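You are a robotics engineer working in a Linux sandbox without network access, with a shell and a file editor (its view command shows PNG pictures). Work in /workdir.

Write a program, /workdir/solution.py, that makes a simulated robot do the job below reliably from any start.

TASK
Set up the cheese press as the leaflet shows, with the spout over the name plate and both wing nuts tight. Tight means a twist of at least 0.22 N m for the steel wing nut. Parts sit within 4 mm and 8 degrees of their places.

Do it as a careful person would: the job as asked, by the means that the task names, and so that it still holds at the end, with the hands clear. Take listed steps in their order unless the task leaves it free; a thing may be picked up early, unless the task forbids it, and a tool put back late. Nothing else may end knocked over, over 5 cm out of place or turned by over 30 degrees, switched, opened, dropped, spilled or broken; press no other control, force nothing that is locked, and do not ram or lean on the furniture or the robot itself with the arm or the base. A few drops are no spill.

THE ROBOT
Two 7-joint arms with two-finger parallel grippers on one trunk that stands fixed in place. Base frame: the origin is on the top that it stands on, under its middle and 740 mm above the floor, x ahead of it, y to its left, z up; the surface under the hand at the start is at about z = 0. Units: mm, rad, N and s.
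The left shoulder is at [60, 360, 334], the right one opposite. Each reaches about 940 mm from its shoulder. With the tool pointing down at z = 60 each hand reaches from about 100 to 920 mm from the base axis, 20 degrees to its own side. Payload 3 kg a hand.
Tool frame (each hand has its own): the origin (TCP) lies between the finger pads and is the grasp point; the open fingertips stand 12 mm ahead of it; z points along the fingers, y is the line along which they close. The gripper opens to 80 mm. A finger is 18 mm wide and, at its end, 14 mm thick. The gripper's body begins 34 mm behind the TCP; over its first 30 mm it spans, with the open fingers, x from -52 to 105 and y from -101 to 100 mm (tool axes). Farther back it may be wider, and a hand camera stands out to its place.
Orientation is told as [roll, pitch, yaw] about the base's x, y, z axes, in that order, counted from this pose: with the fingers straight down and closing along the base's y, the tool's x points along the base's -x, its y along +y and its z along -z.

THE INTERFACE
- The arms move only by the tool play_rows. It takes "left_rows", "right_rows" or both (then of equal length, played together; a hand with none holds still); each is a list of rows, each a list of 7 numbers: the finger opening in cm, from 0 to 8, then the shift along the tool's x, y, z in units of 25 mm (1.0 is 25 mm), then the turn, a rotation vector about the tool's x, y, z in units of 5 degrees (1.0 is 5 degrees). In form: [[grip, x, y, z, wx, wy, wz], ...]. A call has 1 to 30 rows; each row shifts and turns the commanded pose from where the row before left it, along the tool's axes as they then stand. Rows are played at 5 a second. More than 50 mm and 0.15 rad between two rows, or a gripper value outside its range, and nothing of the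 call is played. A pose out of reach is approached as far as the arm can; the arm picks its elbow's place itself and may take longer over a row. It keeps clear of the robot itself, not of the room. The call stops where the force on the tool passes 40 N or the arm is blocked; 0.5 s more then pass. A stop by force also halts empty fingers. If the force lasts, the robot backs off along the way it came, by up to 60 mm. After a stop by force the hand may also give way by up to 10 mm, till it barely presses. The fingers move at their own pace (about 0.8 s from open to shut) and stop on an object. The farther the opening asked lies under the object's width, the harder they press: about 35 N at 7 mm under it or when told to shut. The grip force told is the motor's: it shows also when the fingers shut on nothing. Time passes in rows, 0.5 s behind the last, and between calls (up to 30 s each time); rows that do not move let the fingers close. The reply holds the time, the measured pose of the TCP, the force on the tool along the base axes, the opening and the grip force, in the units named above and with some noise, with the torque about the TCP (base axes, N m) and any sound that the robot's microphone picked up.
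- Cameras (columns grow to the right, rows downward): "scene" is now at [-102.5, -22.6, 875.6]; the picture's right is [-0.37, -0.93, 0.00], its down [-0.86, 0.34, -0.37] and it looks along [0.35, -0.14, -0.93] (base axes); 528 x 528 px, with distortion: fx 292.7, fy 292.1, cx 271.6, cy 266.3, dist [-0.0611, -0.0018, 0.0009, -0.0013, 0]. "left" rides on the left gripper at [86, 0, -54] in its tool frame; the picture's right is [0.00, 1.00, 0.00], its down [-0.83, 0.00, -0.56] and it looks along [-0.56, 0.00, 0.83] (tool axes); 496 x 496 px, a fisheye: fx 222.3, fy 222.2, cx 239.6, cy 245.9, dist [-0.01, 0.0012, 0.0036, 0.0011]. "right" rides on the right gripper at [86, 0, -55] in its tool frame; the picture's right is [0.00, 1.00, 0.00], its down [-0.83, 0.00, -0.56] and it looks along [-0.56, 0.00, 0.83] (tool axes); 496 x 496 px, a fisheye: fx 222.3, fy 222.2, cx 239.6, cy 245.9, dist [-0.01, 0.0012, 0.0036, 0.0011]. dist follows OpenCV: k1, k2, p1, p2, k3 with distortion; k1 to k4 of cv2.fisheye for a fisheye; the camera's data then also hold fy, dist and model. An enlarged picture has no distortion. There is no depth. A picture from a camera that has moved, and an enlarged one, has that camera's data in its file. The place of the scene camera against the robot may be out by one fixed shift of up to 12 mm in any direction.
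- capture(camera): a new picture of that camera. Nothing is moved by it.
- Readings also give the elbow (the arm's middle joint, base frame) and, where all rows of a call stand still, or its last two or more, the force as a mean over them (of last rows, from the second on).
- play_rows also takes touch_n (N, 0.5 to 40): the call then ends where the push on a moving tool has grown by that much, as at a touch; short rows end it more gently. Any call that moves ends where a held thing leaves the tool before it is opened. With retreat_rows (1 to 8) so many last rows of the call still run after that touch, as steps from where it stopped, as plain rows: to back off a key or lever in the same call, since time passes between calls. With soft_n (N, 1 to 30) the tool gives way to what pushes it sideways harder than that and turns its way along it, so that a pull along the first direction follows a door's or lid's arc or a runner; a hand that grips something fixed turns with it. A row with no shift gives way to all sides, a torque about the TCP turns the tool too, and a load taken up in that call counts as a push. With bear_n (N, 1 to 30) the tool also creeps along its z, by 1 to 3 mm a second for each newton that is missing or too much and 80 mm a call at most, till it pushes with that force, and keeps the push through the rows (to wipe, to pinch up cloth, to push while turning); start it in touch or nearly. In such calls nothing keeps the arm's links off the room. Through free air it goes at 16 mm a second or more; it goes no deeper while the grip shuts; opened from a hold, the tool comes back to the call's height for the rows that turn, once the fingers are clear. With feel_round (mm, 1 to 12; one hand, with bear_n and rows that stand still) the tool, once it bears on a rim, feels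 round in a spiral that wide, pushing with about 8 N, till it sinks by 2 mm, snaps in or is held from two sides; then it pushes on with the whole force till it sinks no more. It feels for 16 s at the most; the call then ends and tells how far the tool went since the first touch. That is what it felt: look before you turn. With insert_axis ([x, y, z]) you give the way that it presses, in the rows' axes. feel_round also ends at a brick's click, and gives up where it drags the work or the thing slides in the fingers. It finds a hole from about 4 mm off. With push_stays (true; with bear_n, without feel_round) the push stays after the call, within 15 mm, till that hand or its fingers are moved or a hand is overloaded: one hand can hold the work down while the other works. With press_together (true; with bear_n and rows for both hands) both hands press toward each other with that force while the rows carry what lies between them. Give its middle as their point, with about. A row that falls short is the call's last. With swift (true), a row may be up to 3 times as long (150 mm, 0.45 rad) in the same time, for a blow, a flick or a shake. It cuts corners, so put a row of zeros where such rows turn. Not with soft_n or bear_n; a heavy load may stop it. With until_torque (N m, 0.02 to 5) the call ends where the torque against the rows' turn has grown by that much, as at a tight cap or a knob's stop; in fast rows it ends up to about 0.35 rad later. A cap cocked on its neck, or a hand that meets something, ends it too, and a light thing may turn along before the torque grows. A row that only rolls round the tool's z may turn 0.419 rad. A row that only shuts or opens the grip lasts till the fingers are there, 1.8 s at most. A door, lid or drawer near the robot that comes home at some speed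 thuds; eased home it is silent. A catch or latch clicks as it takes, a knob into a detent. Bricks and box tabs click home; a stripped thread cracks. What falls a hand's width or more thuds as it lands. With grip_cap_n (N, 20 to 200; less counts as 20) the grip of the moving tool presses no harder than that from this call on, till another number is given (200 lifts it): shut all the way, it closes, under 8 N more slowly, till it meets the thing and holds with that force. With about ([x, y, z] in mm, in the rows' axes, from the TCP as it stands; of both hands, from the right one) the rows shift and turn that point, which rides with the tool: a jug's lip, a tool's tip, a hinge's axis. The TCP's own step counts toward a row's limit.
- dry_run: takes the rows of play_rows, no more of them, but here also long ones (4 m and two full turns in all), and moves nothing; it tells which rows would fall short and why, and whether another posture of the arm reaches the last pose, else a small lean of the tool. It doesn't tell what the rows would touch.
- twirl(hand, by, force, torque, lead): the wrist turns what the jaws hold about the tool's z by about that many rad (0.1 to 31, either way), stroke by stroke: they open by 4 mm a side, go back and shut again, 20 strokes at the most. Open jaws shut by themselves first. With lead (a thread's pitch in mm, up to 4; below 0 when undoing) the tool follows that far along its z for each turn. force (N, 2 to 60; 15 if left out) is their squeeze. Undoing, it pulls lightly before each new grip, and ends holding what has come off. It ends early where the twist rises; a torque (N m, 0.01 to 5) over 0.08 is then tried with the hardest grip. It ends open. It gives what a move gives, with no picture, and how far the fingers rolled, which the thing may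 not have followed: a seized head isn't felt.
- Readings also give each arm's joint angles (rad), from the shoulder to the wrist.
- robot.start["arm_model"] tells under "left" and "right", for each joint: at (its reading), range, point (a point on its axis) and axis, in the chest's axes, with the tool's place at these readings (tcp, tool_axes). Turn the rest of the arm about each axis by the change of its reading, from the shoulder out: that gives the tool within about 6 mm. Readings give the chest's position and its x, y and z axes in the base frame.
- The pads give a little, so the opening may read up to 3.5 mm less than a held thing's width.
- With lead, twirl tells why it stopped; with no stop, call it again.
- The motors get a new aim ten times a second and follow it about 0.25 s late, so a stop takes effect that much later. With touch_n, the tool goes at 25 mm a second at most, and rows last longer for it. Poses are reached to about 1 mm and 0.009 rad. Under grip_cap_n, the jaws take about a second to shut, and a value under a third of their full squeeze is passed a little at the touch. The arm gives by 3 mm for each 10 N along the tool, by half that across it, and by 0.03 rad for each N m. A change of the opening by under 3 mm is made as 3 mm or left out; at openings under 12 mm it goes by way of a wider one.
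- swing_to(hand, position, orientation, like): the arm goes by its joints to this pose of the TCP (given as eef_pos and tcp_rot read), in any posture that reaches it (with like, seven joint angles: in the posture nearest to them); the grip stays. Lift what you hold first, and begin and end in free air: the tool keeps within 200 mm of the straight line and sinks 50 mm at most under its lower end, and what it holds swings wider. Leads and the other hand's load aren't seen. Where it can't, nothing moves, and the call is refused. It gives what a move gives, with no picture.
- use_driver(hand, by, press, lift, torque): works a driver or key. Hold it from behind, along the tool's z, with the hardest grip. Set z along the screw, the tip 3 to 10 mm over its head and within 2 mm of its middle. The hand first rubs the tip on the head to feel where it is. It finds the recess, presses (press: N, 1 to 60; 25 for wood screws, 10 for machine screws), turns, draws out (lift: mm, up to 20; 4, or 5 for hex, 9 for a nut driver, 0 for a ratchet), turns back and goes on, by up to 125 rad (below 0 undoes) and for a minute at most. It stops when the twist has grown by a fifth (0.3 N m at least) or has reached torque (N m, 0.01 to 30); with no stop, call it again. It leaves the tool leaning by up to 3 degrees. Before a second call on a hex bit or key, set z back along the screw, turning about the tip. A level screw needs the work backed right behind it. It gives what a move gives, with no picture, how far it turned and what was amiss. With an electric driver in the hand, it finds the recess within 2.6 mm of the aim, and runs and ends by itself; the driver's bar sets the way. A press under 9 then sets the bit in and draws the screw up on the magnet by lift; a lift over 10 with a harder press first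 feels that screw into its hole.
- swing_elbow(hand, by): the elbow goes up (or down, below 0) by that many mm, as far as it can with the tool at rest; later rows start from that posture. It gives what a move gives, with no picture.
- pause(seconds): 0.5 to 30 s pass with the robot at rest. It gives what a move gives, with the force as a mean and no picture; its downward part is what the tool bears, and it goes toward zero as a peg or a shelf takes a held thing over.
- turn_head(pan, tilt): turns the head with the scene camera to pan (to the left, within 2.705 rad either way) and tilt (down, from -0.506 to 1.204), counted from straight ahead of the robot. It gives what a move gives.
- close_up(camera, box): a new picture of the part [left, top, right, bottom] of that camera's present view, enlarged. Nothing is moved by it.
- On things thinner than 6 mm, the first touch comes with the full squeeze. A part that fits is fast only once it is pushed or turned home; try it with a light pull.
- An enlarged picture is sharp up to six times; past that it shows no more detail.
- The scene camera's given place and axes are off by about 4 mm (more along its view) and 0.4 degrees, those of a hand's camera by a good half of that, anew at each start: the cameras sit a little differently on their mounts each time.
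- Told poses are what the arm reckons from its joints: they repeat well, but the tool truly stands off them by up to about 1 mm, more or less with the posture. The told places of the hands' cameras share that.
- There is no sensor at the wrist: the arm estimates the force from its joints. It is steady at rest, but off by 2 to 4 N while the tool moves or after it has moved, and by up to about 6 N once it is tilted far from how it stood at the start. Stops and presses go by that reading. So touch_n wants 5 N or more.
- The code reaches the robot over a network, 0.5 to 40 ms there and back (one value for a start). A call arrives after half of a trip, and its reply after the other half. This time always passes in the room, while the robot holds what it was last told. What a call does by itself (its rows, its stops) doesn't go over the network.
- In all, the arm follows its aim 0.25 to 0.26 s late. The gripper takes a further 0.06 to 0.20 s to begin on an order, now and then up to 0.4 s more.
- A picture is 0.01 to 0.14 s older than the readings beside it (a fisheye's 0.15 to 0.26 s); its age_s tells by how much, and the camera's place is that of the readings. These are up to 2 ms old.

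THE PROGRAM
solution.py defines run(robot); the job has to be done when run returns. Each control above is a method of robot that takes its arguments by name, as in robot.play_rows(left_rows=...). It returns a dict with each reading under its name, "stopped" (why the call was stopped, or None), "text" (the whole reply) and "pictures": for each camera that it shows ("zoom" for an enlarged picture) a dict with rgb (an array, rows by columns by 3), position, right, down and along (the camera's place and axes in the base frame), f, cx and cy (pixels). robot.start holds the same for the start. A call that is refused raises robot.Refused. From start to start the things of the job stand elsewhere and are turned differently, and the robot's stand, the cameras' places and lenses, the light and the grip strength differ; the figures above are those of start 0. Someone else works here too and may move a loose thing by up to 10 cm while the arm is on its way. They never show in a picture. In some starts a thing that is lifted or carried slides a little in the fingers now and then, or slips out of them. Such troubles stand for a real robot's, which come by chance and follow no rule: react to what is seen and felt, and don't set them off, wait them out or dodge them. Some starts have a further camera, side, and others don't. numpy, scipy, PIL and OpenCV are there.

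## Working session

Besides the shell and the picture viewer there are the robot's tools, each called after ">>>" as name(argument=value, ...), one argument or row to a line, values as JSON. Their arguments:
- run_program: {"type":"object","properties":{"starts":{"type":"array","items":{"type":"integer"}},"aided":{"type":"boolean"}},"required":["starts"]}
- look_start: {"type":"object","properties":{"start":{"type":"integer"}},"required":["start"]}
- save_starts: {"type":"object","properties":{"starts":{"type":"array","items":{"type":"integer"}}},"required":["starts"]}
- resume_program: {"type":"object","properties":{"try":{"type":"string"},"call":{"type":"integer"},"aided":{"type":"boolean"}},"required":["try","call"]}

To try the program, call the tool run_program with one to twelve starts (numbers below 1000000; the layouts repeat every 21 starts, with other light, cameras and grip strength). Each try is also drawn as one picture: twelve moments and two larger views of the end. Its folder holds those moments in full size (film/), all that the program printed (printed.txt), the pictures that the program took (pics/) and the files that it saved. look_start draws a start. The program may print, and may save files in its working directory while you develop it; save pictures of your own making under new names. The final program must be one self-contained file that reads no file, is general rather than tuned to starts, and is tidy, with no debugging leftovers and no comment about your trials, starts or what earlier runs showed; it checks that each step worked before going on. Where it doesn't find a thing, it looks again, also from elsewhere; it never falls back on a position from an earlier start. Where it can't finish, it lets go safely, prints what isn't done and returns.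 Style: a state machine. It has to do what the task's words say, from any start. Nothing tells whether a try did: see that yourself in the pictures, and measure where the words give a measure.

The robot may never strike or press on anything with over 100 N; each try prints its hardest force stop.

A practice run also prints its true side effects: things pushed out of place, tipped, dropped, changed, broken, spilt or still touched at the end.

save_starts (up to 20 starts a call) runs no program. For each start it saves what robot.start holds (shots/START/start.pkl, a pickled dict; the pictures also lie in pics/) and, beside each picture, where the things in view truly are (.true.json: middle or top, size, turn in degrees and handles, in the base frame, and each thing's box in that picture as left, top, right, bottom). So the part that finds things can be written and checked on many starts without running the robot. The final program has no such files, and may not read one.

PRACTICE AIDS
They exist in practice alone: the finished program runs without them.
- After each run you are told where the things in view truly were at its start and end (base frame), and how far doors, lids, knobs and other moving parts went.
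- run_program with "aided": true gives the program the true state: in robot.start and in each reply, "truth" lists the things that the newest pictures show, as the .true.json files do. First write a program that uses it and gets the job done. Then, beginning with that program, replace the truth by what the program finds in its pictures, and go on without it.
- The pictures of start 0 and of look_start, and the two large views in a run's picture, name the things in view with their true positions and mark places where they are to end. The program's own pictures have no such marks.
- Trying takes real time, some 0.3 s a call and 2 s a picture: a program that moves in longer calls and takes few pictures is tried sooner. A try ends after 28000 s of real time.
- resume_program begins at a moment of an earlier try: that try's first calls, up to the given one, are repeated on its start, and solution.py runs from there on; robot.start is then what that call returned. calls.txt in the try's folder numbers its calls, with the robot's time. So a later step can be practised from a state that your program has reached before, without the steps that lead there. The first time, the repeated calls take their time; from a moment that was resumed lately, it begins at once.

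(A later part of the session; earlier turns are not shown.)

```bash
cd /workdir && cat src/d_*.py src/e_*.py
```

```text
# ---------------------------------------------------------------------------------------------
# Planning: postures and ways that keep clear of the room
# ---------------------------------------------------------------------------------------------
PARK = np.array([0.0, -0.28, 0.0, 1.57, 0.0, 2.2, 0.0])
# Postures of the idle arm: parked, or raised with its shoulder turned out of the way.
IDLE = [PARK, *(np.array([yaw, -0.3, 0.0, 1.0, 0.0, 1.6, 0.0]) for yaw in (1.1, -1.1))]
LEAST_CLEARANCE = 3.0
# The mast with its foot, bracket and head, and the feet of the arms with the room that the robot keeps round them.
ROBOT_SOLIDS = [prism(0, 0, 0, 96, 56), prism(-22, 0, 64, 118, 14, (86, 18)), prism(-90, 0, 784, 1000, 106),
                *(prism(-0.22 * (z - 90), 0, z, z + 60, 27) for z in range(100, 400, 60)),
                prism(-130, 0, 400, 800, 31, (50, 0)),
                *(solid for y in (-360, 360) for solid in (
                    prism(-8, y, 0, 26, 14, (77, 83)), prism(-20, y, 0, 126, 26, (55, 50)),
                    prism(60, y, 0, 180, 98), prism(60, y, 48, 150, 106)))]


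@dataclass
class Reach:
    """A posture from which one of the asked ways can be played as straight rows."""
    hand: Hand
    index: int
    entry: np.ndarray
    idle: np.ndarray
    cost: float

    def cost_from(self, q):
        return self.cost + joint_distance(self.entry, q)


def joint_distance(a, b):
    """The cost of going from one posture to another; rolling the forearm over costs most."""
    change = np.abs(a - b)
    return 0.08 * change.sum(-1) + 1.5 * np.maximum(0, change[..., 4] - 1.5)


class Planner:
    def __init__(self, hands):
        self.hands = hands
        self.solids = {}
        self.shunned = []
        self.random = np.random.default_rng(0)

    def other(self, hand):
        return next(h for h in self.hands if h is not hand)

    def clearance(self, hand, q, load, touches=(), other=PARK):
        """The least room round the arm in each posture. Fingers and load may meet the things in touches."""
        fingers = np.vstack([FINGER_BALLS + (0, load.gap / 2, 0, 0)] * 2)
        fingers[len(FINGER_BALLS):, 1] *= -1
        carried = np.vstack([HAND_BALLS, fingers, load.balls])
        centres = hand.chain.balls(q, carried)
        radii = np.r_[LINK_BALLS[:, 4], carried[:, 3]]
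        links, body = len(LINK_BALLS), len(LINK_BALLS) + len(HAND_BALLS)
        joint = LINK_BALLS[:, 0]
        margin = np.r_[np.where(joint < 5, 12.0, 5.0), np.zeros(len(carried))]

        firm = [solid for name, solids in self.solids.items() if name not in touches for solid in solids]
        room = prism_distance(centres, firm)
        room[:, :body] = np.minimum(room[:, :body], prism_distance(
            centres[:, :body], [solid for name in touches for solid in self.solids.get(name, ())]))
        above = slice(0, body if "table" in touches else None)
        room[:, above] = np.minimum(room[:, above], centres[:, above, 2])

        wrist, trunk, forearm = links - 8, int((joint < 2).sum()), int((joint < 5).sum())
        room[:, trunk:] = np.minimum(room[:, trunk:], prism_distance(centres[:, trunk:], ROBOT_SOLIDS))
        least = (room - radii - margin).min(1)

        def apart(own, others, their_radii):
            a, b = centres[:, own].astype(np.float32), others.astype(np.float32)
            square = (a * a).sum(2)[:, :, None] + (b * b).sum(2)[:, None] - 2 * a @ b.transpose(0, 2, 1)
            return (np.sqrt(np.maximum(square, 0)) - their_radii.astype(np.float32)).min(2) - radii[own]

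        mate = self.other(hand).chain.balls(other[None], WHOLE_HAND)
        return np.min([least, (apart(slice(None), mate, np.r_[LINK_BALLS[:, 4], WHOLE_HAND[:, 3]]) - margin).min(1) - 16,
                       apart(slice(wrist, None), centres[:, :trunk], radii[:trunk]).min(1) - 13,
                       apart(slice(links, None), centres[:, trunk:forearm], radii[trunk:forearm]).min(1) + 5], 0)

    def reaches(self, hand, ways, load, touches=(), costs=None, idle=PARK):
        """Ranks postures for the ways. Each way lists poses from its innermost one out to its entry."""
        if not ways:
            return []
        chain = hand.chain
        p = np.array([[pose.p for pose in way] for way in ways])
        rot = np.array([[pose.R for pose in way] for way in ways])
        q, index = chain.guesses(p[:, 0], rot[:, 0])
        q, good = chain.solve(q, p[index, 0], rot[index, 0], 14)
        good &= chain.slack(q) > 0.04
        q, index = q[good], index[good]
        if len(q):
            good = self.clearance(hand, q, load, touches, idle) > LEAST_CLEARANCE
            q, index = q[good], index[good]
        path = q[:, None]
        for leg in range(1, p.shape[1]):
            if not len(path):
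                break
            length = np.linalg.norm(p[:, leg] - p[:, leg - 1], axis=1).max() / 30
            angle = np.linalg.norm(turn_between(rot[0, leg - 1], rot[0, leg])) / 0.2
            more, good = chain.follow(path[:, -1], p[index, leg], rot[index, leg], int(max(length, angle)) + 1)
            good &= chain.slack(more).min(1) > 0.04
            path, index = np.concatenate([path, more[:, 1:]], 1)[good], index[good]
        if not len(path):
            return []
        room = self.clearance(hand, path.reshape(-1, 7), load, touches, idle).reshape(len(path), -1).min(1)
        key, entry = path[:, 0], path[:, -1]
        cost = (np.maximum(0, 28 - room) ** 2 / 120 + 25 * np.maximum(0, 0.35 - chain.slack(path).min(1)) ** 2
                + 0.35 * key[:, 2] ** 2 + 0.2 * key[:, 4] ** 2)
        for posture in (posture for own, posture in self.shunned if own is hand):
            cost += 12 * np.exp(-8 * ((path - posture) ** 2).sum(2)).max(1)
        if costs is not None:
            cost += np.asarray(costs)[index]
        return [Reach(hand, index[k], entry[k], idle, cost[k]) for k in np.argsort(cost) if room[k] > LEAST_CLEARANCE]

    def route(self, hand, start, goal, load, other=PARK):
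        """Postures that lead from the start to the goal by straight moves of the joints, or None."""
        chain, ends = hand.chain, np.array([start, goal])
        end_p, end_rot = chain.tool(ends)
        end_room = self.clearance(hand, ends, load, other=other) - 2
        steepest = np.cos(min(np.pi, np.arccos(np.clip(-end_rot[:, 2, 2].max(), -1, 1)) + load.tilt))

        def free(q, room):
            p, rot = chain.tool(q)
            need = (end_room + 0.15 * np.linalg.norm(p[:, None] - end_p, axis=2)).min(1)
            clear = self.clearance(hand, q, load, other=other) >= np.minimum(need, room)
            return clear & (-rot[:, 2, 2] >= steepest) & (p[:, 2] > end_p[:, 2].min() - 25)

        def free_legs(starts, stops, room):
            starts, stops = np.broadcast_arrays(np.atleast_2d(starts), np.atleast_2d(stops))
            good = np.ones(len(starts), bool)
            for step in (0.3, 0.03):
                legs = [np.linspace(a, b, int(np.abs(b - a).max() / step) + 2) for a, b in zip(starts[good], stops[good])]
                if legs:
                    firsts = np.cumsum([0] + [len(leg) for leg in legs[:-1]])
                    good[good] = np.logical_and.reduceat(free(np.vstack(legs), room), firsts)
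            return good

        def length(a, b):
            return np.linalg.norm((a - b) * (1, 1, 1, 1, 0.5, 0.5, 0.2), axis=-1)

        if free_legs(*ends, 20)[0]:
            return list(ends)
        rises = np.tile([60.0, 140, 220, 300, 380], 2)[:, None] * UP
        lifted = chain.follow(ends.repeat(5, 0), end_p.repeat(5, 0) + rises, end_rot.repeat(5, 0), 6)[0][:, -1]
        for room, count, spread in ((20, 12, 0.15), (18, 70, 0.3), (10, 140, 0.5), (5, 240, 0.7)):
            first, last = lifted[self.random.integers(0, 5, count)], lifted[self.random.integers(5, 10, count)]
            vias = first + (last - first) * self.random.random((count, 1)) + self.random.normal(0, spread, (count, 7))
            if len(load.balls):
                p, rot = chain.tool(vias)
                vias = chain.solve(vias, p, np.array([tool_down(heading(-r[:, 0])) for r in rot]), 3)[0]
            vias = np.vstack([lifted, np.clip(vias, chain.low + 0.1, chain.high - 0.1)])
            vias = vias[free(vias, room)]
            if not len(vias):
                continue
            near, far = free_legs(ends[0], vias, room), free_legs(vias, goal, room)
            pairs = np.array([(a, b) for a in np.flatnonzero(near) for b in np.flatnonzero(far)], int).reshape(-1, 2)
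            a, b = vias[pairs[:, 0]], vias[pairs[:, 1]]
            order = np.argsort(length(ends[0], a) + length(a, b) + length(b, goal) + 0.5 * (pairs[:, 0] != pairs[:, 1]))
            for batch in np.array_split(order[:160], 8):
                for k in batch[free_legs(a[batch], b[batch], room)]:
                    return [ends[0], a[k], b[k], goal]
        return None

    def leg(self, hand, goal, halvings=3):
        """Swings along a checked leg, in halves where it bows or is refused; tells whether the arm kept to it."""
        p = hand.chain.tool(np.linspace(hand.q, goal, 13))[0]
        bow = np.linalg.norm(p - np.linspace(p[0], p[-1], 13), axis=1).max()
        if not halvings or (bow < 130 and min(p[0, 2], p[-1, 2]) - p[:, 2].min() < 30):
            try:
                hand.swing(goal)
                return np.abs(hand.q - goal).max() < 0.35
            except Refusal:
                if not halvings:
                    hand.move(hand.chain.pose(goal))
                    return np.abs(hand.q - goal).max() < 0.35
        return self.leg(hand, (hand.q + goal) / 2, halvings - 1) and self.leg(hand, goal, halvings - 1)

    def travel(self, hand, goal):
        """Takes the arm to the posture, planning anew where it strays."""
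        for _ in range(3):
            way = self.route(hand, hand.q, goal, hand.load, self.other(hand).q)
            if way is None:
                break
            if all(self.leg(hand, b) for a, b in zip(way, way[1:]) if np.abs(a - b).max() > 0.01):
                return
        raise Refusal(f"no free way for the {hand.side} arm")

    def enter(self, reaches, near=None):
        """Takes an arm to the entry of the best reach that it can get to, with the other arm out of the way."""
        for reach in sorted(reaches, key=lambda r: r.cost_from(r.hand.q if near is None else near))[:5]:
            try:
                self.park(self.other(reach.hand), reach.idle)
                self.travel(reach.hand, reach.entry)
                return reach
            except Refusal:
                continue
        raise Refusal("no arm can get there")

    def allows(self, hand, goal, touches):
        """Whether straight rows from where the arm stands get to the goal, and keep clear."""
        path, there = hand.chain.follow(hand.q[None], goal.p[None], goal.R[None], 5)
        return (there[0] and hand.chain.slack(path).min() > 0.02
                and self.clearance(hand, path[0], hand.load, touches, self.other(hand).q).min() > LEAST_CLEARANCE)

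    def headroom(self, hand):
        """How far the hand should go straight up to get clear of all round it."""
        rises = np.arange(0, 281, 20.0)
        goals = hand.pose.p + rises[:, None] * UP
        path = hand.chain.follow(hand.q[None], goals[-1:], hand.pose.R[None], len(rises) - 1)[0][0]
        there = np.logical_and.accumulate(np.linalg.norm(hand.chain.tool(path)[0] - goals, axis=1) < 2)
        room = self.clearance(hand, path, hand.load, other=self.other(hand).q)
        return rises[(np.minimum(room, 25) + 0.2 * np.minimum(rises, 80) - 0.01 * rises - 1e3 * ~there).argmax()]

    def park(self, hand, posture=PARK):
        if np.abs(hand.q - posture).max() > 0.1:
            self.travel(hand, posture)


# ---------------------------------------------------------------------------------------------
# Shapes: the edges that a camera sees of a thing, and what the thing hides
# ---------------------------------------------------------------------------------------------
ORIGIN = flat(0, 0)
NONE = np.zeros(3)


def edge_rows(points, tangents, face_a, face_b, radius=0.0, weight=1.0):
    """Edge samples: place, direction, the normals of both faces, rounding and weight."""
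    columns = [np.broadcast_to(v, (len(points), 3)) for v in (points, tangents, face_a, face_b)]
    return np.column_stack([*columns, np.full(len(points), radius), np.full(len(points), weight)])


def line(a, b, face_a, face_b, step, radius=0.0, weight=1.0):
    a, b = np.array(a, float), np.array(b, float)
    count = max(2, round(np.linalg.norm(b - a) / step))
    points = a + (b - a) * ((np.arange(count) + 0.5) / count)[:, None]
    return edge_rows(points, unit(b - a), face_a, face_b, radius, weight)


def ring(radius, z, step, outward=1, upward=1, rounding=0.0, weight=1.0):
    spokes = circle(1, 0, max(12, round(2 * np.pi * radius / step)))
    return edge_rows(spokes * radius + UP * z, np.cross(UP, spokes), UP * upward, spokes * outward, rounding, weight)


def walls(outline, z0, z1):
    """The planes (normal, offset) that bound a convex upright solid."""
    corners = np.column_stack([outline[:, :2], np.zeros(len(outline))])
    normals = unit(np.cross(np.roll(corners, -1, 0) - corners, UP))
    return np.vstack([np.column_stack([normals, (normals * corners).sum(1)]), (0, 0, 1, z1), (0, 0, -1, -z0)])


@dataclass
class Shape:
    edges: np.ndarray
    solids: list
    hulls: list

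    def __add__(self, other):
        return Shape(np.vstack([self.edges, other.edges]), self.solids + other.solids, self.hulls + other.hulls)

    def at(self, pose):
        edges = self.edges.copy()
        edges[:, :12] = (edges[:, :12].reshape(-1, 3) @ pose.R.T).reshape(-1, 12)
        edges[:, :3] += pose.p

        def moved(planes):
            normals = planes[:, :3] @ pose.R.T
            return np.column_stack([normals, planes[:, 3] + normals @ pose.p])

        return Shape(edges, [[moved(planes) for planes in solid] for solid in self.solids],
                     [pose.apply(hull) for hull in self.hulls])

    @property
    def corners(self):
        return np.vstack(self.hulls)

    def hides(self, eye, points):
        """Which of the points lie behind the shape. A solid is its outer planes, then those of its hollow."""
        hidden = np.zeros(len(points), bool)
        for solid in self.solids:
            spans = []
            for planes, slack in zip(solid, (-0.4, 0.4)):
                rate = (points - eye) @ planes[:, :3].T + 1e-9
                cross = (planes[:, 3] + slack - planes[:, :3] @ eye) / rate
                spans.append((np.where(rate < 0, cross, 0).max(1), np.where(rate > 0, cross, 1).min(1, initial=1)))
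            (enter, leave), hollow = spans[0], spans[1:]
            hit = enter < leave
            for hollow_enter, hollow_leave in hollow:
                hit &= (hollow_enter > enter) | (hollow_leave < leave)
            hidden |= hit
        return hidden

    def outline(self, eye, cover):
        """The edge samples seen from the eye, their directions along and across, weights, and which are rims."""
        points, tangents, face_a, face_b = np.split(self.edges[:, :12], 4, 1)
        radius, weight = self.edges[:, 12:13], self.edges[:, 13]
        toward = eye - points
        toward -= tangents * (toward * tangents).sum(1, keepdims=True)
        distance = np.linalg.norm(toward, axis=1, keepdims=True)
        toward /= distance
        facing = np.stack([(face_a * toward).sum(1), (face_b * toward).sum(1)])
        rim = facing.min(0) <= 0
        across = np.cross(tangents, toward)
        across[(across * (face_a + face_b)).sum(1) < 0] *= -1
        slant = np.minimum(radius / distance, 1)
        points = points + radius * np.where(rim[:, None], toward * slant + across * np.sqrt(1 - slant ** 2),
                                            (face_a + face_b) / np.sqrt(2))
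        seen = (facing.max(0) >= 0) & (distance[:, 0] > radius[:, 0] + 1)
        seen[seen] = ~(self + cover).hides(eye, points[seen])
        weight = weight * np.where(rim, 1.0, 0.5)
        return points[seen], tangents[seen], across[seen], weight[seen], rim[seen]


NOTHING = Shape(np.zeros((0, 14)), [], [])


def together(shapes):
    return sum(shapes, NOTHING)


def marks(*edges):
    return Shape(np.vstack(edges), [], [])


def slab(outline, z0, z1, step, rounding=0.0):
    """An upright solid over a convex, anticlockwise outline, grown by the rounding."""
    outline = np.array(outline, float)
    planes, edges = walls(outline, z0, z1), []
    sides = planes[:-2, :3]
    for a, b, side, before in zip(outline, np.roll(outline, -1, 0), sides, np.roll(sides, 1, 0)):
        edges += [line((*a, z), (*b, z), UP * way, side, step, rounding) for z, way in ((z0, -1), (z1, 1))]
        if z1 - z0 > step:
            edges.append(line((*a, z0), (*a, z1), side, before, step, rounding))
    planes[:, 3] += 0.6 * rounding
    hull = np.array([(*corner, z) for corner in outline for z in (z0, z1)])
    return Shape(np.vstack(edges), [[planes]], [hull])


def box(x, y, z, step, rounding=0.0):
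    """A box over the ranges x, y and z."""
    (x0, x1), (y0, y1), (z0, z1) = np.array([x, y, z], float) + (rounding, -rounding)
    return slab([(x0, y0), (x1, y0), (x1, y1), (x0, y1)], z0, z1, step, rounding)


def drum(radius, z0, z1, step, rounding=0.0, bore=0.0, floor=0.0):
    """An upright cylinder, hollow down to the floor if it has a bore."""
    edges = [ring(radius - rounding, z0 + rounding, step, 1, -1, rounding),
             ring(radius - rounding, z1 - rounding, step, 1, 1, rounding),
             line(UP * z0, UP * z1, NONE, NONE, step, radius), line(UP * z1, UP * z0, NONE, NONE, step, radius)]
    solid = [walls(circle(radius - 0.4 * rounding, 0, 24), z0 + 0.4 * rounding, z1 - 0.4 * rounding)]
    if bore:
        edges.append(ring(bore, z1, step, -1))
        solid.append(walls(circle(bore * 1.01, 0, 24), floor, z1 + 5))
    return Shape(np.vstack(edges), [solid], [np.vstack([circle(radius, z, 16) for z in (z0, z1)])])


def gripper_shape(gap):
    """The gripper's body and fingers in the tool frame, a little oversize."""
    pad = gap / 2
    finger = (box((-10.5, 10.5), (pad - 0.5, pad + 15), (-8, 13.5), 99)
              + slab([(pad + 7, -6), (pad + 12, -36), (pad + 30, -36), (pad + 30, -20), (pad + 17, -6)], -12, 12, 99)
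              .at(Pose(NONE, np.array([[0, 0, 1], [1, 0, 0], [0, 1, 0]], float))))
    return box((-23, 23), (-103, 103), (-110, -32), 99) + finger + finger.at(flat(0, 0, 0, np.pi))
```

```bash
cd /workdir && cat src/f_*.py src/g_*.py
```

```text
# ---------------------------------------------------------------------------------------------
# Pictures, and fitting shapes to them
# ---------------------------------------------------------------------------------------------
def tones(rgb):
    """Brightness, redness and yellowness as logarithms, so that exposure and cast only shift them."""
    red, green, blue = cv2.split(np.log(rgb.astype(np.float32) + 6))
    return cv2.merge([(red + 2 * green + blue) / 4, red - green, (red + green) / 2 - blue])


class View:
    """A picture's tones with its camera, and what is known to stand in the way."""

    def __init__(self, tone, camera, focal, centre, bend=None, cover=NOTHING):
        self.tone, self.camera, self.cover = tone, camera, cover
        self.focal, self.centre, self.bend = np.array(focal, float), np.array(centre, float), bend
        self.cache = {}

    @classmethod
    def of(cls, picture, shift=NONE, cover=NOTHING):
        axes = np.column_stack([picture[name] for name in ("right", "down", "along")])
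        camera = Pose(picture["position"] + shift, Rotation.from_matrix(axes).as_matrix())
        return cls(tones(picture["rgb"]), camera, (picture["f"], picture.get("fy", picture["f"])),
                   (picture["cx"], picture["cy"]), picture.get("dist"), cover)

    def project(self, points):
        """Pixels of the points, and which of them lie in the picture."""
        local = (points - self.camera.p) @ self.camera.R
        if self.bend is None:
            plane, inside = local[..., :2] / np.maximum(local[..., 2:], 1), local[..., 2] > 1
        else:
            off = np.linalg.norm(local[..., :2], axis=-1, keepdims=True) + 1e-9
            angle = np.arctan2(off, local[..., 2:])
            plane = local[..., :2] / off * angle * np.polyval([*self.bend[::-1], 1], angle ** 2)
            inside = angle[..., 0] < FISHEYE_ANGLE
        pixels = plane * self.focal + self.centre
        return pixels, inside & (pixels > 1).all(-1) & (pixels < np.array(self.tone.shape[1::-1]) - 2).all(-1)

    def place(self, pixels, z):
        """Where the rays of a picture without distortion meet the height z."""
        plane = (np.asarray(pixels, float) - self.centre) / self.focal
        rays = np.concatenate([plane, np.ones_like(plane[..., :1])], -1) @ self.camera.R.T
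        return self.camera.p + rays * (z - self.camera.p[2]) / rays[..., 2:]

    def grain(self, points, directions):
        """Millimetres per pixel at the points, along the directions."""
        return 0.1 / (np.linalg.norm(self.project(points + 0.1 * directions)[0] - self.project(points)[0], axis=-1) + 1e-9)

    def blurred(self, blur):
        if ("tone", blur) not in self.cache:
            self.cache["tone", blur] = cv2.GaussianBlur(self.tone * EDGE_TONES, (0, 0), blur)
        return self.cache["tone", blur]

    def grain_field(self, blur):
        """The direction of the edges as vectors of the doubled angle, near 1 long on a clear edge."""
        if ("field", blur) not in self.cache:
            dx, dy = (cv2.Sobel(self.blurred(blur), -1, *order, scale=blur / 8) for order in ((1, 0), (0, 1)))
            xx, yy, xy = (dx * dx).sum(2), (dy * dy).sum(2), (dx * dy).sum(2)
            field = cv2.merge([xx - yy, 2 * xy]) / (xx + yy + FAINT_EDGE ** 2)[..., None]
            self.cache["field", blur] = cv2.GaussianBlur(field, (0, 0), blur * 0.7)
        return self.cache["field", blur]

    def outline(self, shape, cover=NOTHING):
        outline = shape.outline(self.camera.p, self.cover + cover)
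        inside = self.project(outline[0])[1]
        return [column[inside] for column in outline]


FISHEYE_ANGLE = 1.05
EDGE_TONES = np.array([1.0, 2.0, 1.2], np.float32)
FAINT_EDGE = 0.03
SEEN, SURE = 0.5, 0.68
BLURS = np.array([0.8, 1.3, 2.0, 3.0, 4.5, 7.0])


def sample(image, pixels):
    """The image at rows of pixels."""
    return cv2.remap(image, pixels.astype(np.float32), None, cv2.INTER_LINEAR, borderMode=cv2.BORDER_REPLICATE)


def blur_for(pixels):
    return float(BLURS[np.abs(np.log(BLURS / pixels)).argmin()])


def edge_offsets(view, points, tangents, across, reach):
    """For each edge sample, how far across it the picture's edge lies (mm), and how clear that is."""
    grain = view.grain(points, across)
    reach = np.maximum(reach, 2.5 * grain)
    blur = blur_for(np.median(reach / grain) / 7)
    steps = np.linspace(-1, 1, 25)
    ends = [view.project(points + way * reach[:, None] * across)[0] for way in (-1, 0, 1)]
    along = unit(view.project(points + 0.1 * tangents)[0] - ends[1] + 1e-9) * blur * 1.5
    pixels = ends[1][:, None] + (ends[2] - ends[0])[:, None] / 2 * steps[:, None]
    profile = sum(sample(view.blurred(blur), pixels + way * along[:, None]) for way in (-1, 0, 1)) / 3
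    slope = np.linalg.norm(np.gradient(profile, axis=1), axis=2) * (12 * blur * grain / reach)[:, None]
    left, middle, right = slope[:, :-2], slope[:, 1:-1], slope[:, 2:]
    clear = middle ** 2 / (middle ** 2 + FAINT_EDGE ** 2) * ((middle > left) & (middle >= right))
    rows, best = np.arange(len(points)), (clear * middle ** 0.3 * np.exp(-1.5 * steps[1:-1] ** 2)).argmax(1)
    left, middle, right = left[rows, best], middle[rows, best], right[rows, best]
    between = np.clip((right - left) / (2 * (2 * middle - left - right) + 1e-9), -0.5, 0.5)
    return (steps[best + 1] + between / 12) * reach, clear[rows, best], grain


@dataclass
class Fit:
    pose: Pose
    match: float
    count: float


ON_TABLE = np.array([20.0, 20, 0, 0, 0, 0.3])
ROUND_ON_TABLE = np.array([20.0, 20, 0, 0, 0, 0])


def refine(shape, pose, views, freedom, reach, axes=np.eye(3), cover=NOTHING):
    """Moves the shape onto the pictures' edges. The freedom gives the spread of its shifts and turns in the axes."""
    middle = shape.edges[:, :3].mean(0)
    total, match, count = np.zeros(6), 0.0, 0.0
    for span in (*np.geomspace(reach, min(reach, 0.9), 5), 0.9):
        centre, placed, rows = pose.apply(middle), shape.at(pose), []
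        for view in views:
            points, tangents, across, weight, _ = view.outline(placed, cover)
            if len(points) > 3:
                offset, clear, grain = edge_offsets(view, points, tangents, across, span)
                levers = np.hstack([across @ axes, np.cross(points - centre, across) @ axes]) * freedom
                rows.append(np.column_stack([levers, offset, weight, clear, np.maximum(grain * 0.8, span / 4 + 0.1)]))
        if not rows:
            return Fit(pose, 0.0, 0.0)
        rows = np.vstack(rows)
        levers, (offset, weight, clear, noise) = rows[:, :6], rows[:, 6:].T
        step = np.zeros(6)
        for width in (4.0, 2.5, 1.5, 1.5):
            trust = weight * clear / (1 + ((offset - levers @ step) / (width * noise)) ** 2) ** 2 / (3 * noise) ** 2
            step = np.linalg.solve(levers.T * trust @ levers + np.eye(6), levers.T * trust @ offset - total)
        total += step
        rot = turn(axes @ (step * freedom)[3:], 1.0)
        pose = Pose(centre + axes @ (step * freedom)[:3] + rot @ (pose.p - centre), rot @ pose.R)
        count = weight.sum()
        match = (weight * clear * np.exp(-((offset - levers @ step) / (2 * noise)) ** 2)).sum() / count
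    return Fit(pose, match, count)


def scan(shape, guesses, view, reach, cover=NOTHING, keep=3):
    """Slides each guess over the level ground within the reach; gives the poses that meet the most edges."""
    found = []
    grain = float(view.grain(guesses[0].p, view.camera.R[:, 0]))
    pitch = max(reach / 9, 1.5 * grain)
    field = view.grain_field(blur_for(0.6 * pitch / grain))
    line_of = np.arange(-np.ceil(reach / pitch), np.ceil(reach / pitch) + 1) * pitch
    shifts = np.array([(x, y, 0) for x in line_of for y in line_of if np.hypot(x, y) <= reach + pitch])
    for guess in guesses:
        points, tangents, _, weight, _ = view.outline(shape.at(guess), cover)
        if len(points) < 8:
            continue
        pixels = view.project(points)[0]
        along, east, north = ((view.project(points + way * 0.1)[0] - pixels) * 10 for way in (tangents, *np.eye(3)[:2]))
        angle = 2 * np.arctan2(along[:, 0], -along[:, 1])
        moved = pixels + shifts[:, :1, None] * east + shifts[:, 1:2, None] * north
        score = np.einsum("gnk,kn->g", sample(field, moved), weight * [np.cos(angle), np.sin(angle)]) / (weight.sum() + 5)
        for _ in range(2):
            best = score.argmax()
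            found.append((score[best], guess.shifted(shifts[best])))
            score[np.linalg.norm(shifts - shifts[best], axis=1) < 3 * pitch] = -1
    return [pose for _, pose in sorted(found, key=lambda entry: -entry[0])[:keep]], pitch


def plan_view(views, x_range, y_range):
    """Blends pictures from one place into one that looks straight down, a millimetre of the table a pixel."""
    eye = views[0].camera.p
    x, y = np.meshgrid(np.arange(*x_range, dtype=np.float32), np.arange(*y_range, dtype=np.float32)[::-1])
    ground = np.stack([x, y, np.zeros_like(x)], -1)
    total, weights = np.zeros(ground.shape, np.float32), np.zeros(x.shape, np.float32)
    for view in views:
        pixels, inside = view.project(ground)
        tone = sample(view.tone, pixels)
        shared = inside & (weights > 0)
        if shared.any():
            tone += np.median(total[shared][::17] / weights[shared][::17, None] - tone[shared][::17], axis=0)
        border = np.minimum(pixels, np.array(view.tone.shape[1::-1]) - pixels).min(-1)
        weight = inside * (np.clip(border / 30, 0, 1) * (view.focal[0] / 300) ** 3 if view.bend is None else 0.01)
        total += tone * weight[..., None]
        weights += weight
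    camera = Pose(eye, np.diag([1.0, -1.0, -1.0]))
    return View(total / (weights[..., None] + 1e-9), camera, (eye[2], eye[2]), (eye[0] - x[0, 0], y[0, 0] - eye[1]),
                cover=views[0].cover)
# ---------------------------------------------------------------------------------------------
# The things of the job
# ---------------------------------------------------------------------------------------------
# Colours as tones against the table's, with their spread.
WOOD = ((0.58, -0.15, -0.09), (0.25, 0.06, 0.10))
METAL = ((0.40, -0.30, -0.46), (0.45, 0.08, 0.10))
WHITE = ((0.75, -0.29, -0.40), (0.45, 0.09, 0.16))
GREEN = ((0.00, -0.80, -0.36), (0.80, 0.25, 0.25))
REDWOOD = ((-0.14, 0.07, 0.00), (0.14, 0.04, 0.08))
BARE = ((0.00, 0.00, 0.00), (0.30, 0.07, 0.11))
ANY_BARE = ((-0.05, 0.00, 0.00), (0.25, 0.06, 0.08))

ON_SIDE = Pose(NONE, turn((1, 0, 0), np.pi / 2))
HALF_TURN = flat(0, 0, 0, np.pi)


@dataclass
class Rest:
    """A way to lie on the table. The period is the turn after which it looks the same; 0 if it always does."""
    pose: Pose
    period: float


@dataclass(eq=False)
class Grasp:
    """The tool's pose in the thing's frame, and how much less liked it is than the best."""
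    pose: Pose
    cost: float
    seats: bool = True


@dataclass(eq=False)
class Kind:
    """Spins are the poses under which it stays the same; width is the gap of the jaws on it."""
    name: str
    shape: Shape
    colour: tuple
    rests: list
    spins: list = None
    grasps: list = None
    opening: float = 0.0
    width: tuple = None
    balls: np.ndarray = None
    tilt: float = 1.5

    @property
    def middle(self):
        return (self.shape.corners.min(0) + self.shape.corners.max(0)) / 2

    @property
    def is_round(self):
        return not self.rests[0].period

    @property
    def size(self):
        return float(np.linalg.norm(self.shape.corners - self.middle, axis=1).max())

    def load(self, grip, gap=None):
        """The load of a hand that holds it, with the thing at the pose grip in the tool frame."""
        return Load(gap or self.width[1], np.column_stack([grip.apply(self.balls[:, :3]), self.balls[:, 3]]), self.tilt)


def resting(shape, rot, period):
    corners = shape.corners @ rot.T
    return Rest(Pose(-at_height((corners.min(0) + corners.max(0)) / 2, corners[:, 2].min()), rot), period)


def twice(shape):
    return shape + shape.at(HALF_TURN)


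def yaws(count):
    return [flat(0, 0, 0, 2 * np.pi * k / count) for k in range(count)]


def balls(radius, *centres):
    return np.array([(*centre, radius) for centre in np.vstack(centres)])


def pinches(point, yaw, leans, by_tips=0, cost=0.0):
    """Grasps round the point. A low thing is taken by the tips' lower corner, as it lies (1) or as it stands (-1)."""
    grasps = []
    for lean in leans:
        rot, slant = tool_down(yaw, lean), np.sin(2 * lean)
        on_pad = np.array([4 * slant * by_tips, 0, 5 + 2 * abs(slant)]) if by_tips else NONE
        grasps.append(Grasp(Pose(point - rot @ on_pad, rot), cost + min(abs(lean), 0.8) * (3.0 if lean > 0 else 4.0)))
    return grasps


def spare(grasps, rest=ORIGIN):
    """Grasps, given for the thing in that rest, that only serve to bring it out of a cramped place."""
    return [Grasp(rest.inverse() @ grasp.pose, grasp.cost + 1, False) for grasp in grasps]


def leaflet_shape():
    to_card = Pose(NONE, np.array([[0, 0, 1], [1, 0, 0], [0, 1, 0]], float))
    return slab([(-96.5, 0), (96.5, 0), (66, 265)], -209, 209, 12).at(to_card)


ROD = drum(ROD_R, BOARD_TOP, ROD_TOP, 8, 1).at(flat(ROD_X, 0))
BOARD = box((-BOARD_HALF[0], BOARD_HALF[0]), (-BOARD_HALF[1], BOARD_HALF[1]), (0, BOARD_TOP), 6, 2.2)
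WING_OUTLINE = [(7.3, 11.5), (8.3, 3), (15.2, 4.7), (20.8, 12.5), (20.8, 20.4), (15.7, 22.9), (11.4, 20.4)]
TRAY_SHAPE = (drum(TRAY_R, 0, TRAY_TOP, 5, 0.6, TRAY_R - 3.3, TRAY_FLOOR) + marks(ring(50, 9.5, 6))
              + drum(4.7, TRAY_R, SPOUT_END, 2).at(ON_SIDE.shifted(UP * 10.5)))
HOOP_SHAPE = drum(HOOP_R, 0, HOOP_TOP, 5, 0, HOOP_R - HOOP_WALL, CURD_TOP)
FOLLOWER_SHAPE = drum(DISC_R, 0, DISC_TOP, 4, 0.5) + drum(KNOB_R, DISC_TOP, KNOB_TOP, 3, 3)
PUSHER_SHAPE = drum(PUSHER_R, 0, PUSHER_TOP, 2.5, 1) + marks(ring(KNOB_R + 1, 0, 2, -1, -1))
BEAM_SHAPE = (box((-BEAM_HALF[0], BEAM_HALF[0]), (-BEAM_HALF[1], BEAM_HALF[1]), (0, BEAM_TOP), 4)
              + twice(marks(ring(BEAM_HOLE_R, BEAM_TOP, 1.5, -1), ring(BEAM_HOLE_R, 0, 1.5, -1, -1)).at(flat(ROD_X, 0))))
SPRING_SHAPE = drum(SPRING_R, 0, SPRING_TOP, 1.5, 0, SPRING_BORE_R, -5) + marks(ring(SPRING_BORE_R, 0, 1.5, -1, -1))
NUT_SHAPE = drum(BOSS_R, 0, BOSS_TOP, 2, 1) + twice(slab(WING_OUTLINE, -1, 1, 2.1).at(ON_SIDE))
ROD_END = drum(ROD_R, ROD_TOP - 17, ROD_TOP, 1.2, 1)
ROD_END.edges = ROD_END.edges[ROD_END.edges[:, 8] >= 0]
LEANS = (0.0, 0.3, -0.3, 0.55, -0.55, 0.8, -0.8, 1.0, -1.0, 1.25, -1.25, 1.57, -1.57)

LEAFLET = Kind("leaflet", leaflet_shape(), WHITE, [Rest(ORIGIN, 2 * np.pi)])
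BASE = Kind("base", BOARD + twice(ROD), WOOD, [Rest(ORIGIN, np.pi)])
TRAY = Kind("drip tray", TRAY_SHAPE, METAL, [Rest(ORIGIN, 2 * np.pi)], [ORIGIN],
            [grasp for angle in np.radians(np.arange(-60, 241, 15)) for side in (np.pi / 2, -np.pi / 2)
             for grasp in pinches(yawed(angle) @ (TRAY_R - 1, 0, 22), angle + side, LEANS[:5])],
            16, (1.5, 7), balls(18, circle(50, 10, 8), [(0, -80, 10)]), 0.35)
HOOP = Kind("curd hoop", HOOP_SHAPE, WHITE, [Rest(ORIGIN, 0), resting(HOOP_SHAPE, ON_SIDE.R, 2 * np.pi)], yaws(24),
            [grasp for yaw in (0, np.pi) for grasp in pinches((0, HOOP_R - 1.5, 70), yaw, LEANS[:9])],
            16, (1.5, 7), balls(19, circle(29, 15, 6), circle(29, 55, 6)), 0.35)
FOLLOWER = Kind("follower", FOLLOWER_SHAPE, WOOD, [Rest(ORIGIN, 0)], yaws(24),
                pinches((0, 0, 30), 0, LEANS[:5]) + spare(pinches((0, 0, 30), 0, LEANS[5:8])), 45, (20, 26), balls(14, circle(30, 10, 6)), 0.9)
PUSHER = Kind("pusher", PUSHER_SHAPE, REDWOOD, [Rest(ORIGIN, 0), resting(PUSHER_SHAPE, ON_SIDE.R, 2 * np.pi)],
              yaws(24), pinches((0, 0, 41), 0, LEANS), 66, (37, 44), balls(25, [(0, 0, 18)]), 0.9)
BEAM = Kind("beam", BEAM_SHAPE, WOOD, [Rest(ORIGIN, np.pi), resting(BEAM_SHAPE, ON_SIDE.R, np.pi)], yaws(2),
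            [grasp for x in (0, -45, 45) for grasp in pinches((x, 0, 17), 0, LEANS[:5], cost=abs(x) / 18)]
            + spare(grasp for x in (-80, -40, 0, 40, 80) for grasp in pinches((x, 0, 17), 0, LEANS[:7], cost=abs(x) / 30)),
            58, (31, 37), balls(19, [(x, 0, 11) for x in range(-96, 97, 24)]), 0.6)
SPRING = Kind("spring", SPRING_SHAPE, GREEN, [Rest(ORIGIN, 0), resting(SPRING_SHAPE, ON_SIDE.R, np.pi)],
              [spin @ end for spin in yaws(24) for end in (ORIGIN, Pose(UP * SPRING_TOP, TOOL_DOWN))],
              pinches((0, 0, 23), 0, LEANS, 1), 34, (14, 20), balls(11, [(0, 0, 9)]))
NUT = Kind("wing nut", NUT_SHAPE, METAL,
           [resting(NUT_SHAPE, turn((0, 1, 0), roll) @ ON_SIDE.R, 2 * np.pi) for roll in (0, 0.37, -0.37)]
           + [Rest(ORIGIN, np.pi)], yaws(2),
           [grasp for skew in (0, 0.37, -0.37) for grasp in pinches((0, 0, WING_GRIP), np.pi / 2 + skew, LEANS, 1,
                                                                    8 * abs(skew))]
           + spare((grasp for yaw in np.radians([0, -18, 18, 90, 76, 104])
                    for grasp in pinches((0, -WING_GRIP if np.sin(yaw) > 0.5 else -9, 0), yaw, LEANS[:7], -1, 1)), ON_SIDE),
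           56, (11, 44), balls(10, [(0, 0, 7)]))


@dataclass(eq=False)
class Thing:
    kind: Kind
    pose: Pose
    match: float = 1.0
    on_press: bool = False

    @property
    def shape(self):
        return self.kind.shape.at(self.pose)

    @property
    def middle(self):
        return self.pose.apply(self.kind.middle)

    @property
    def solids(self):
        return [prism_round(hull, hull[:, 2].min(), hull[:, 2].max(), 2) for hull in self.shape.hulls]
```

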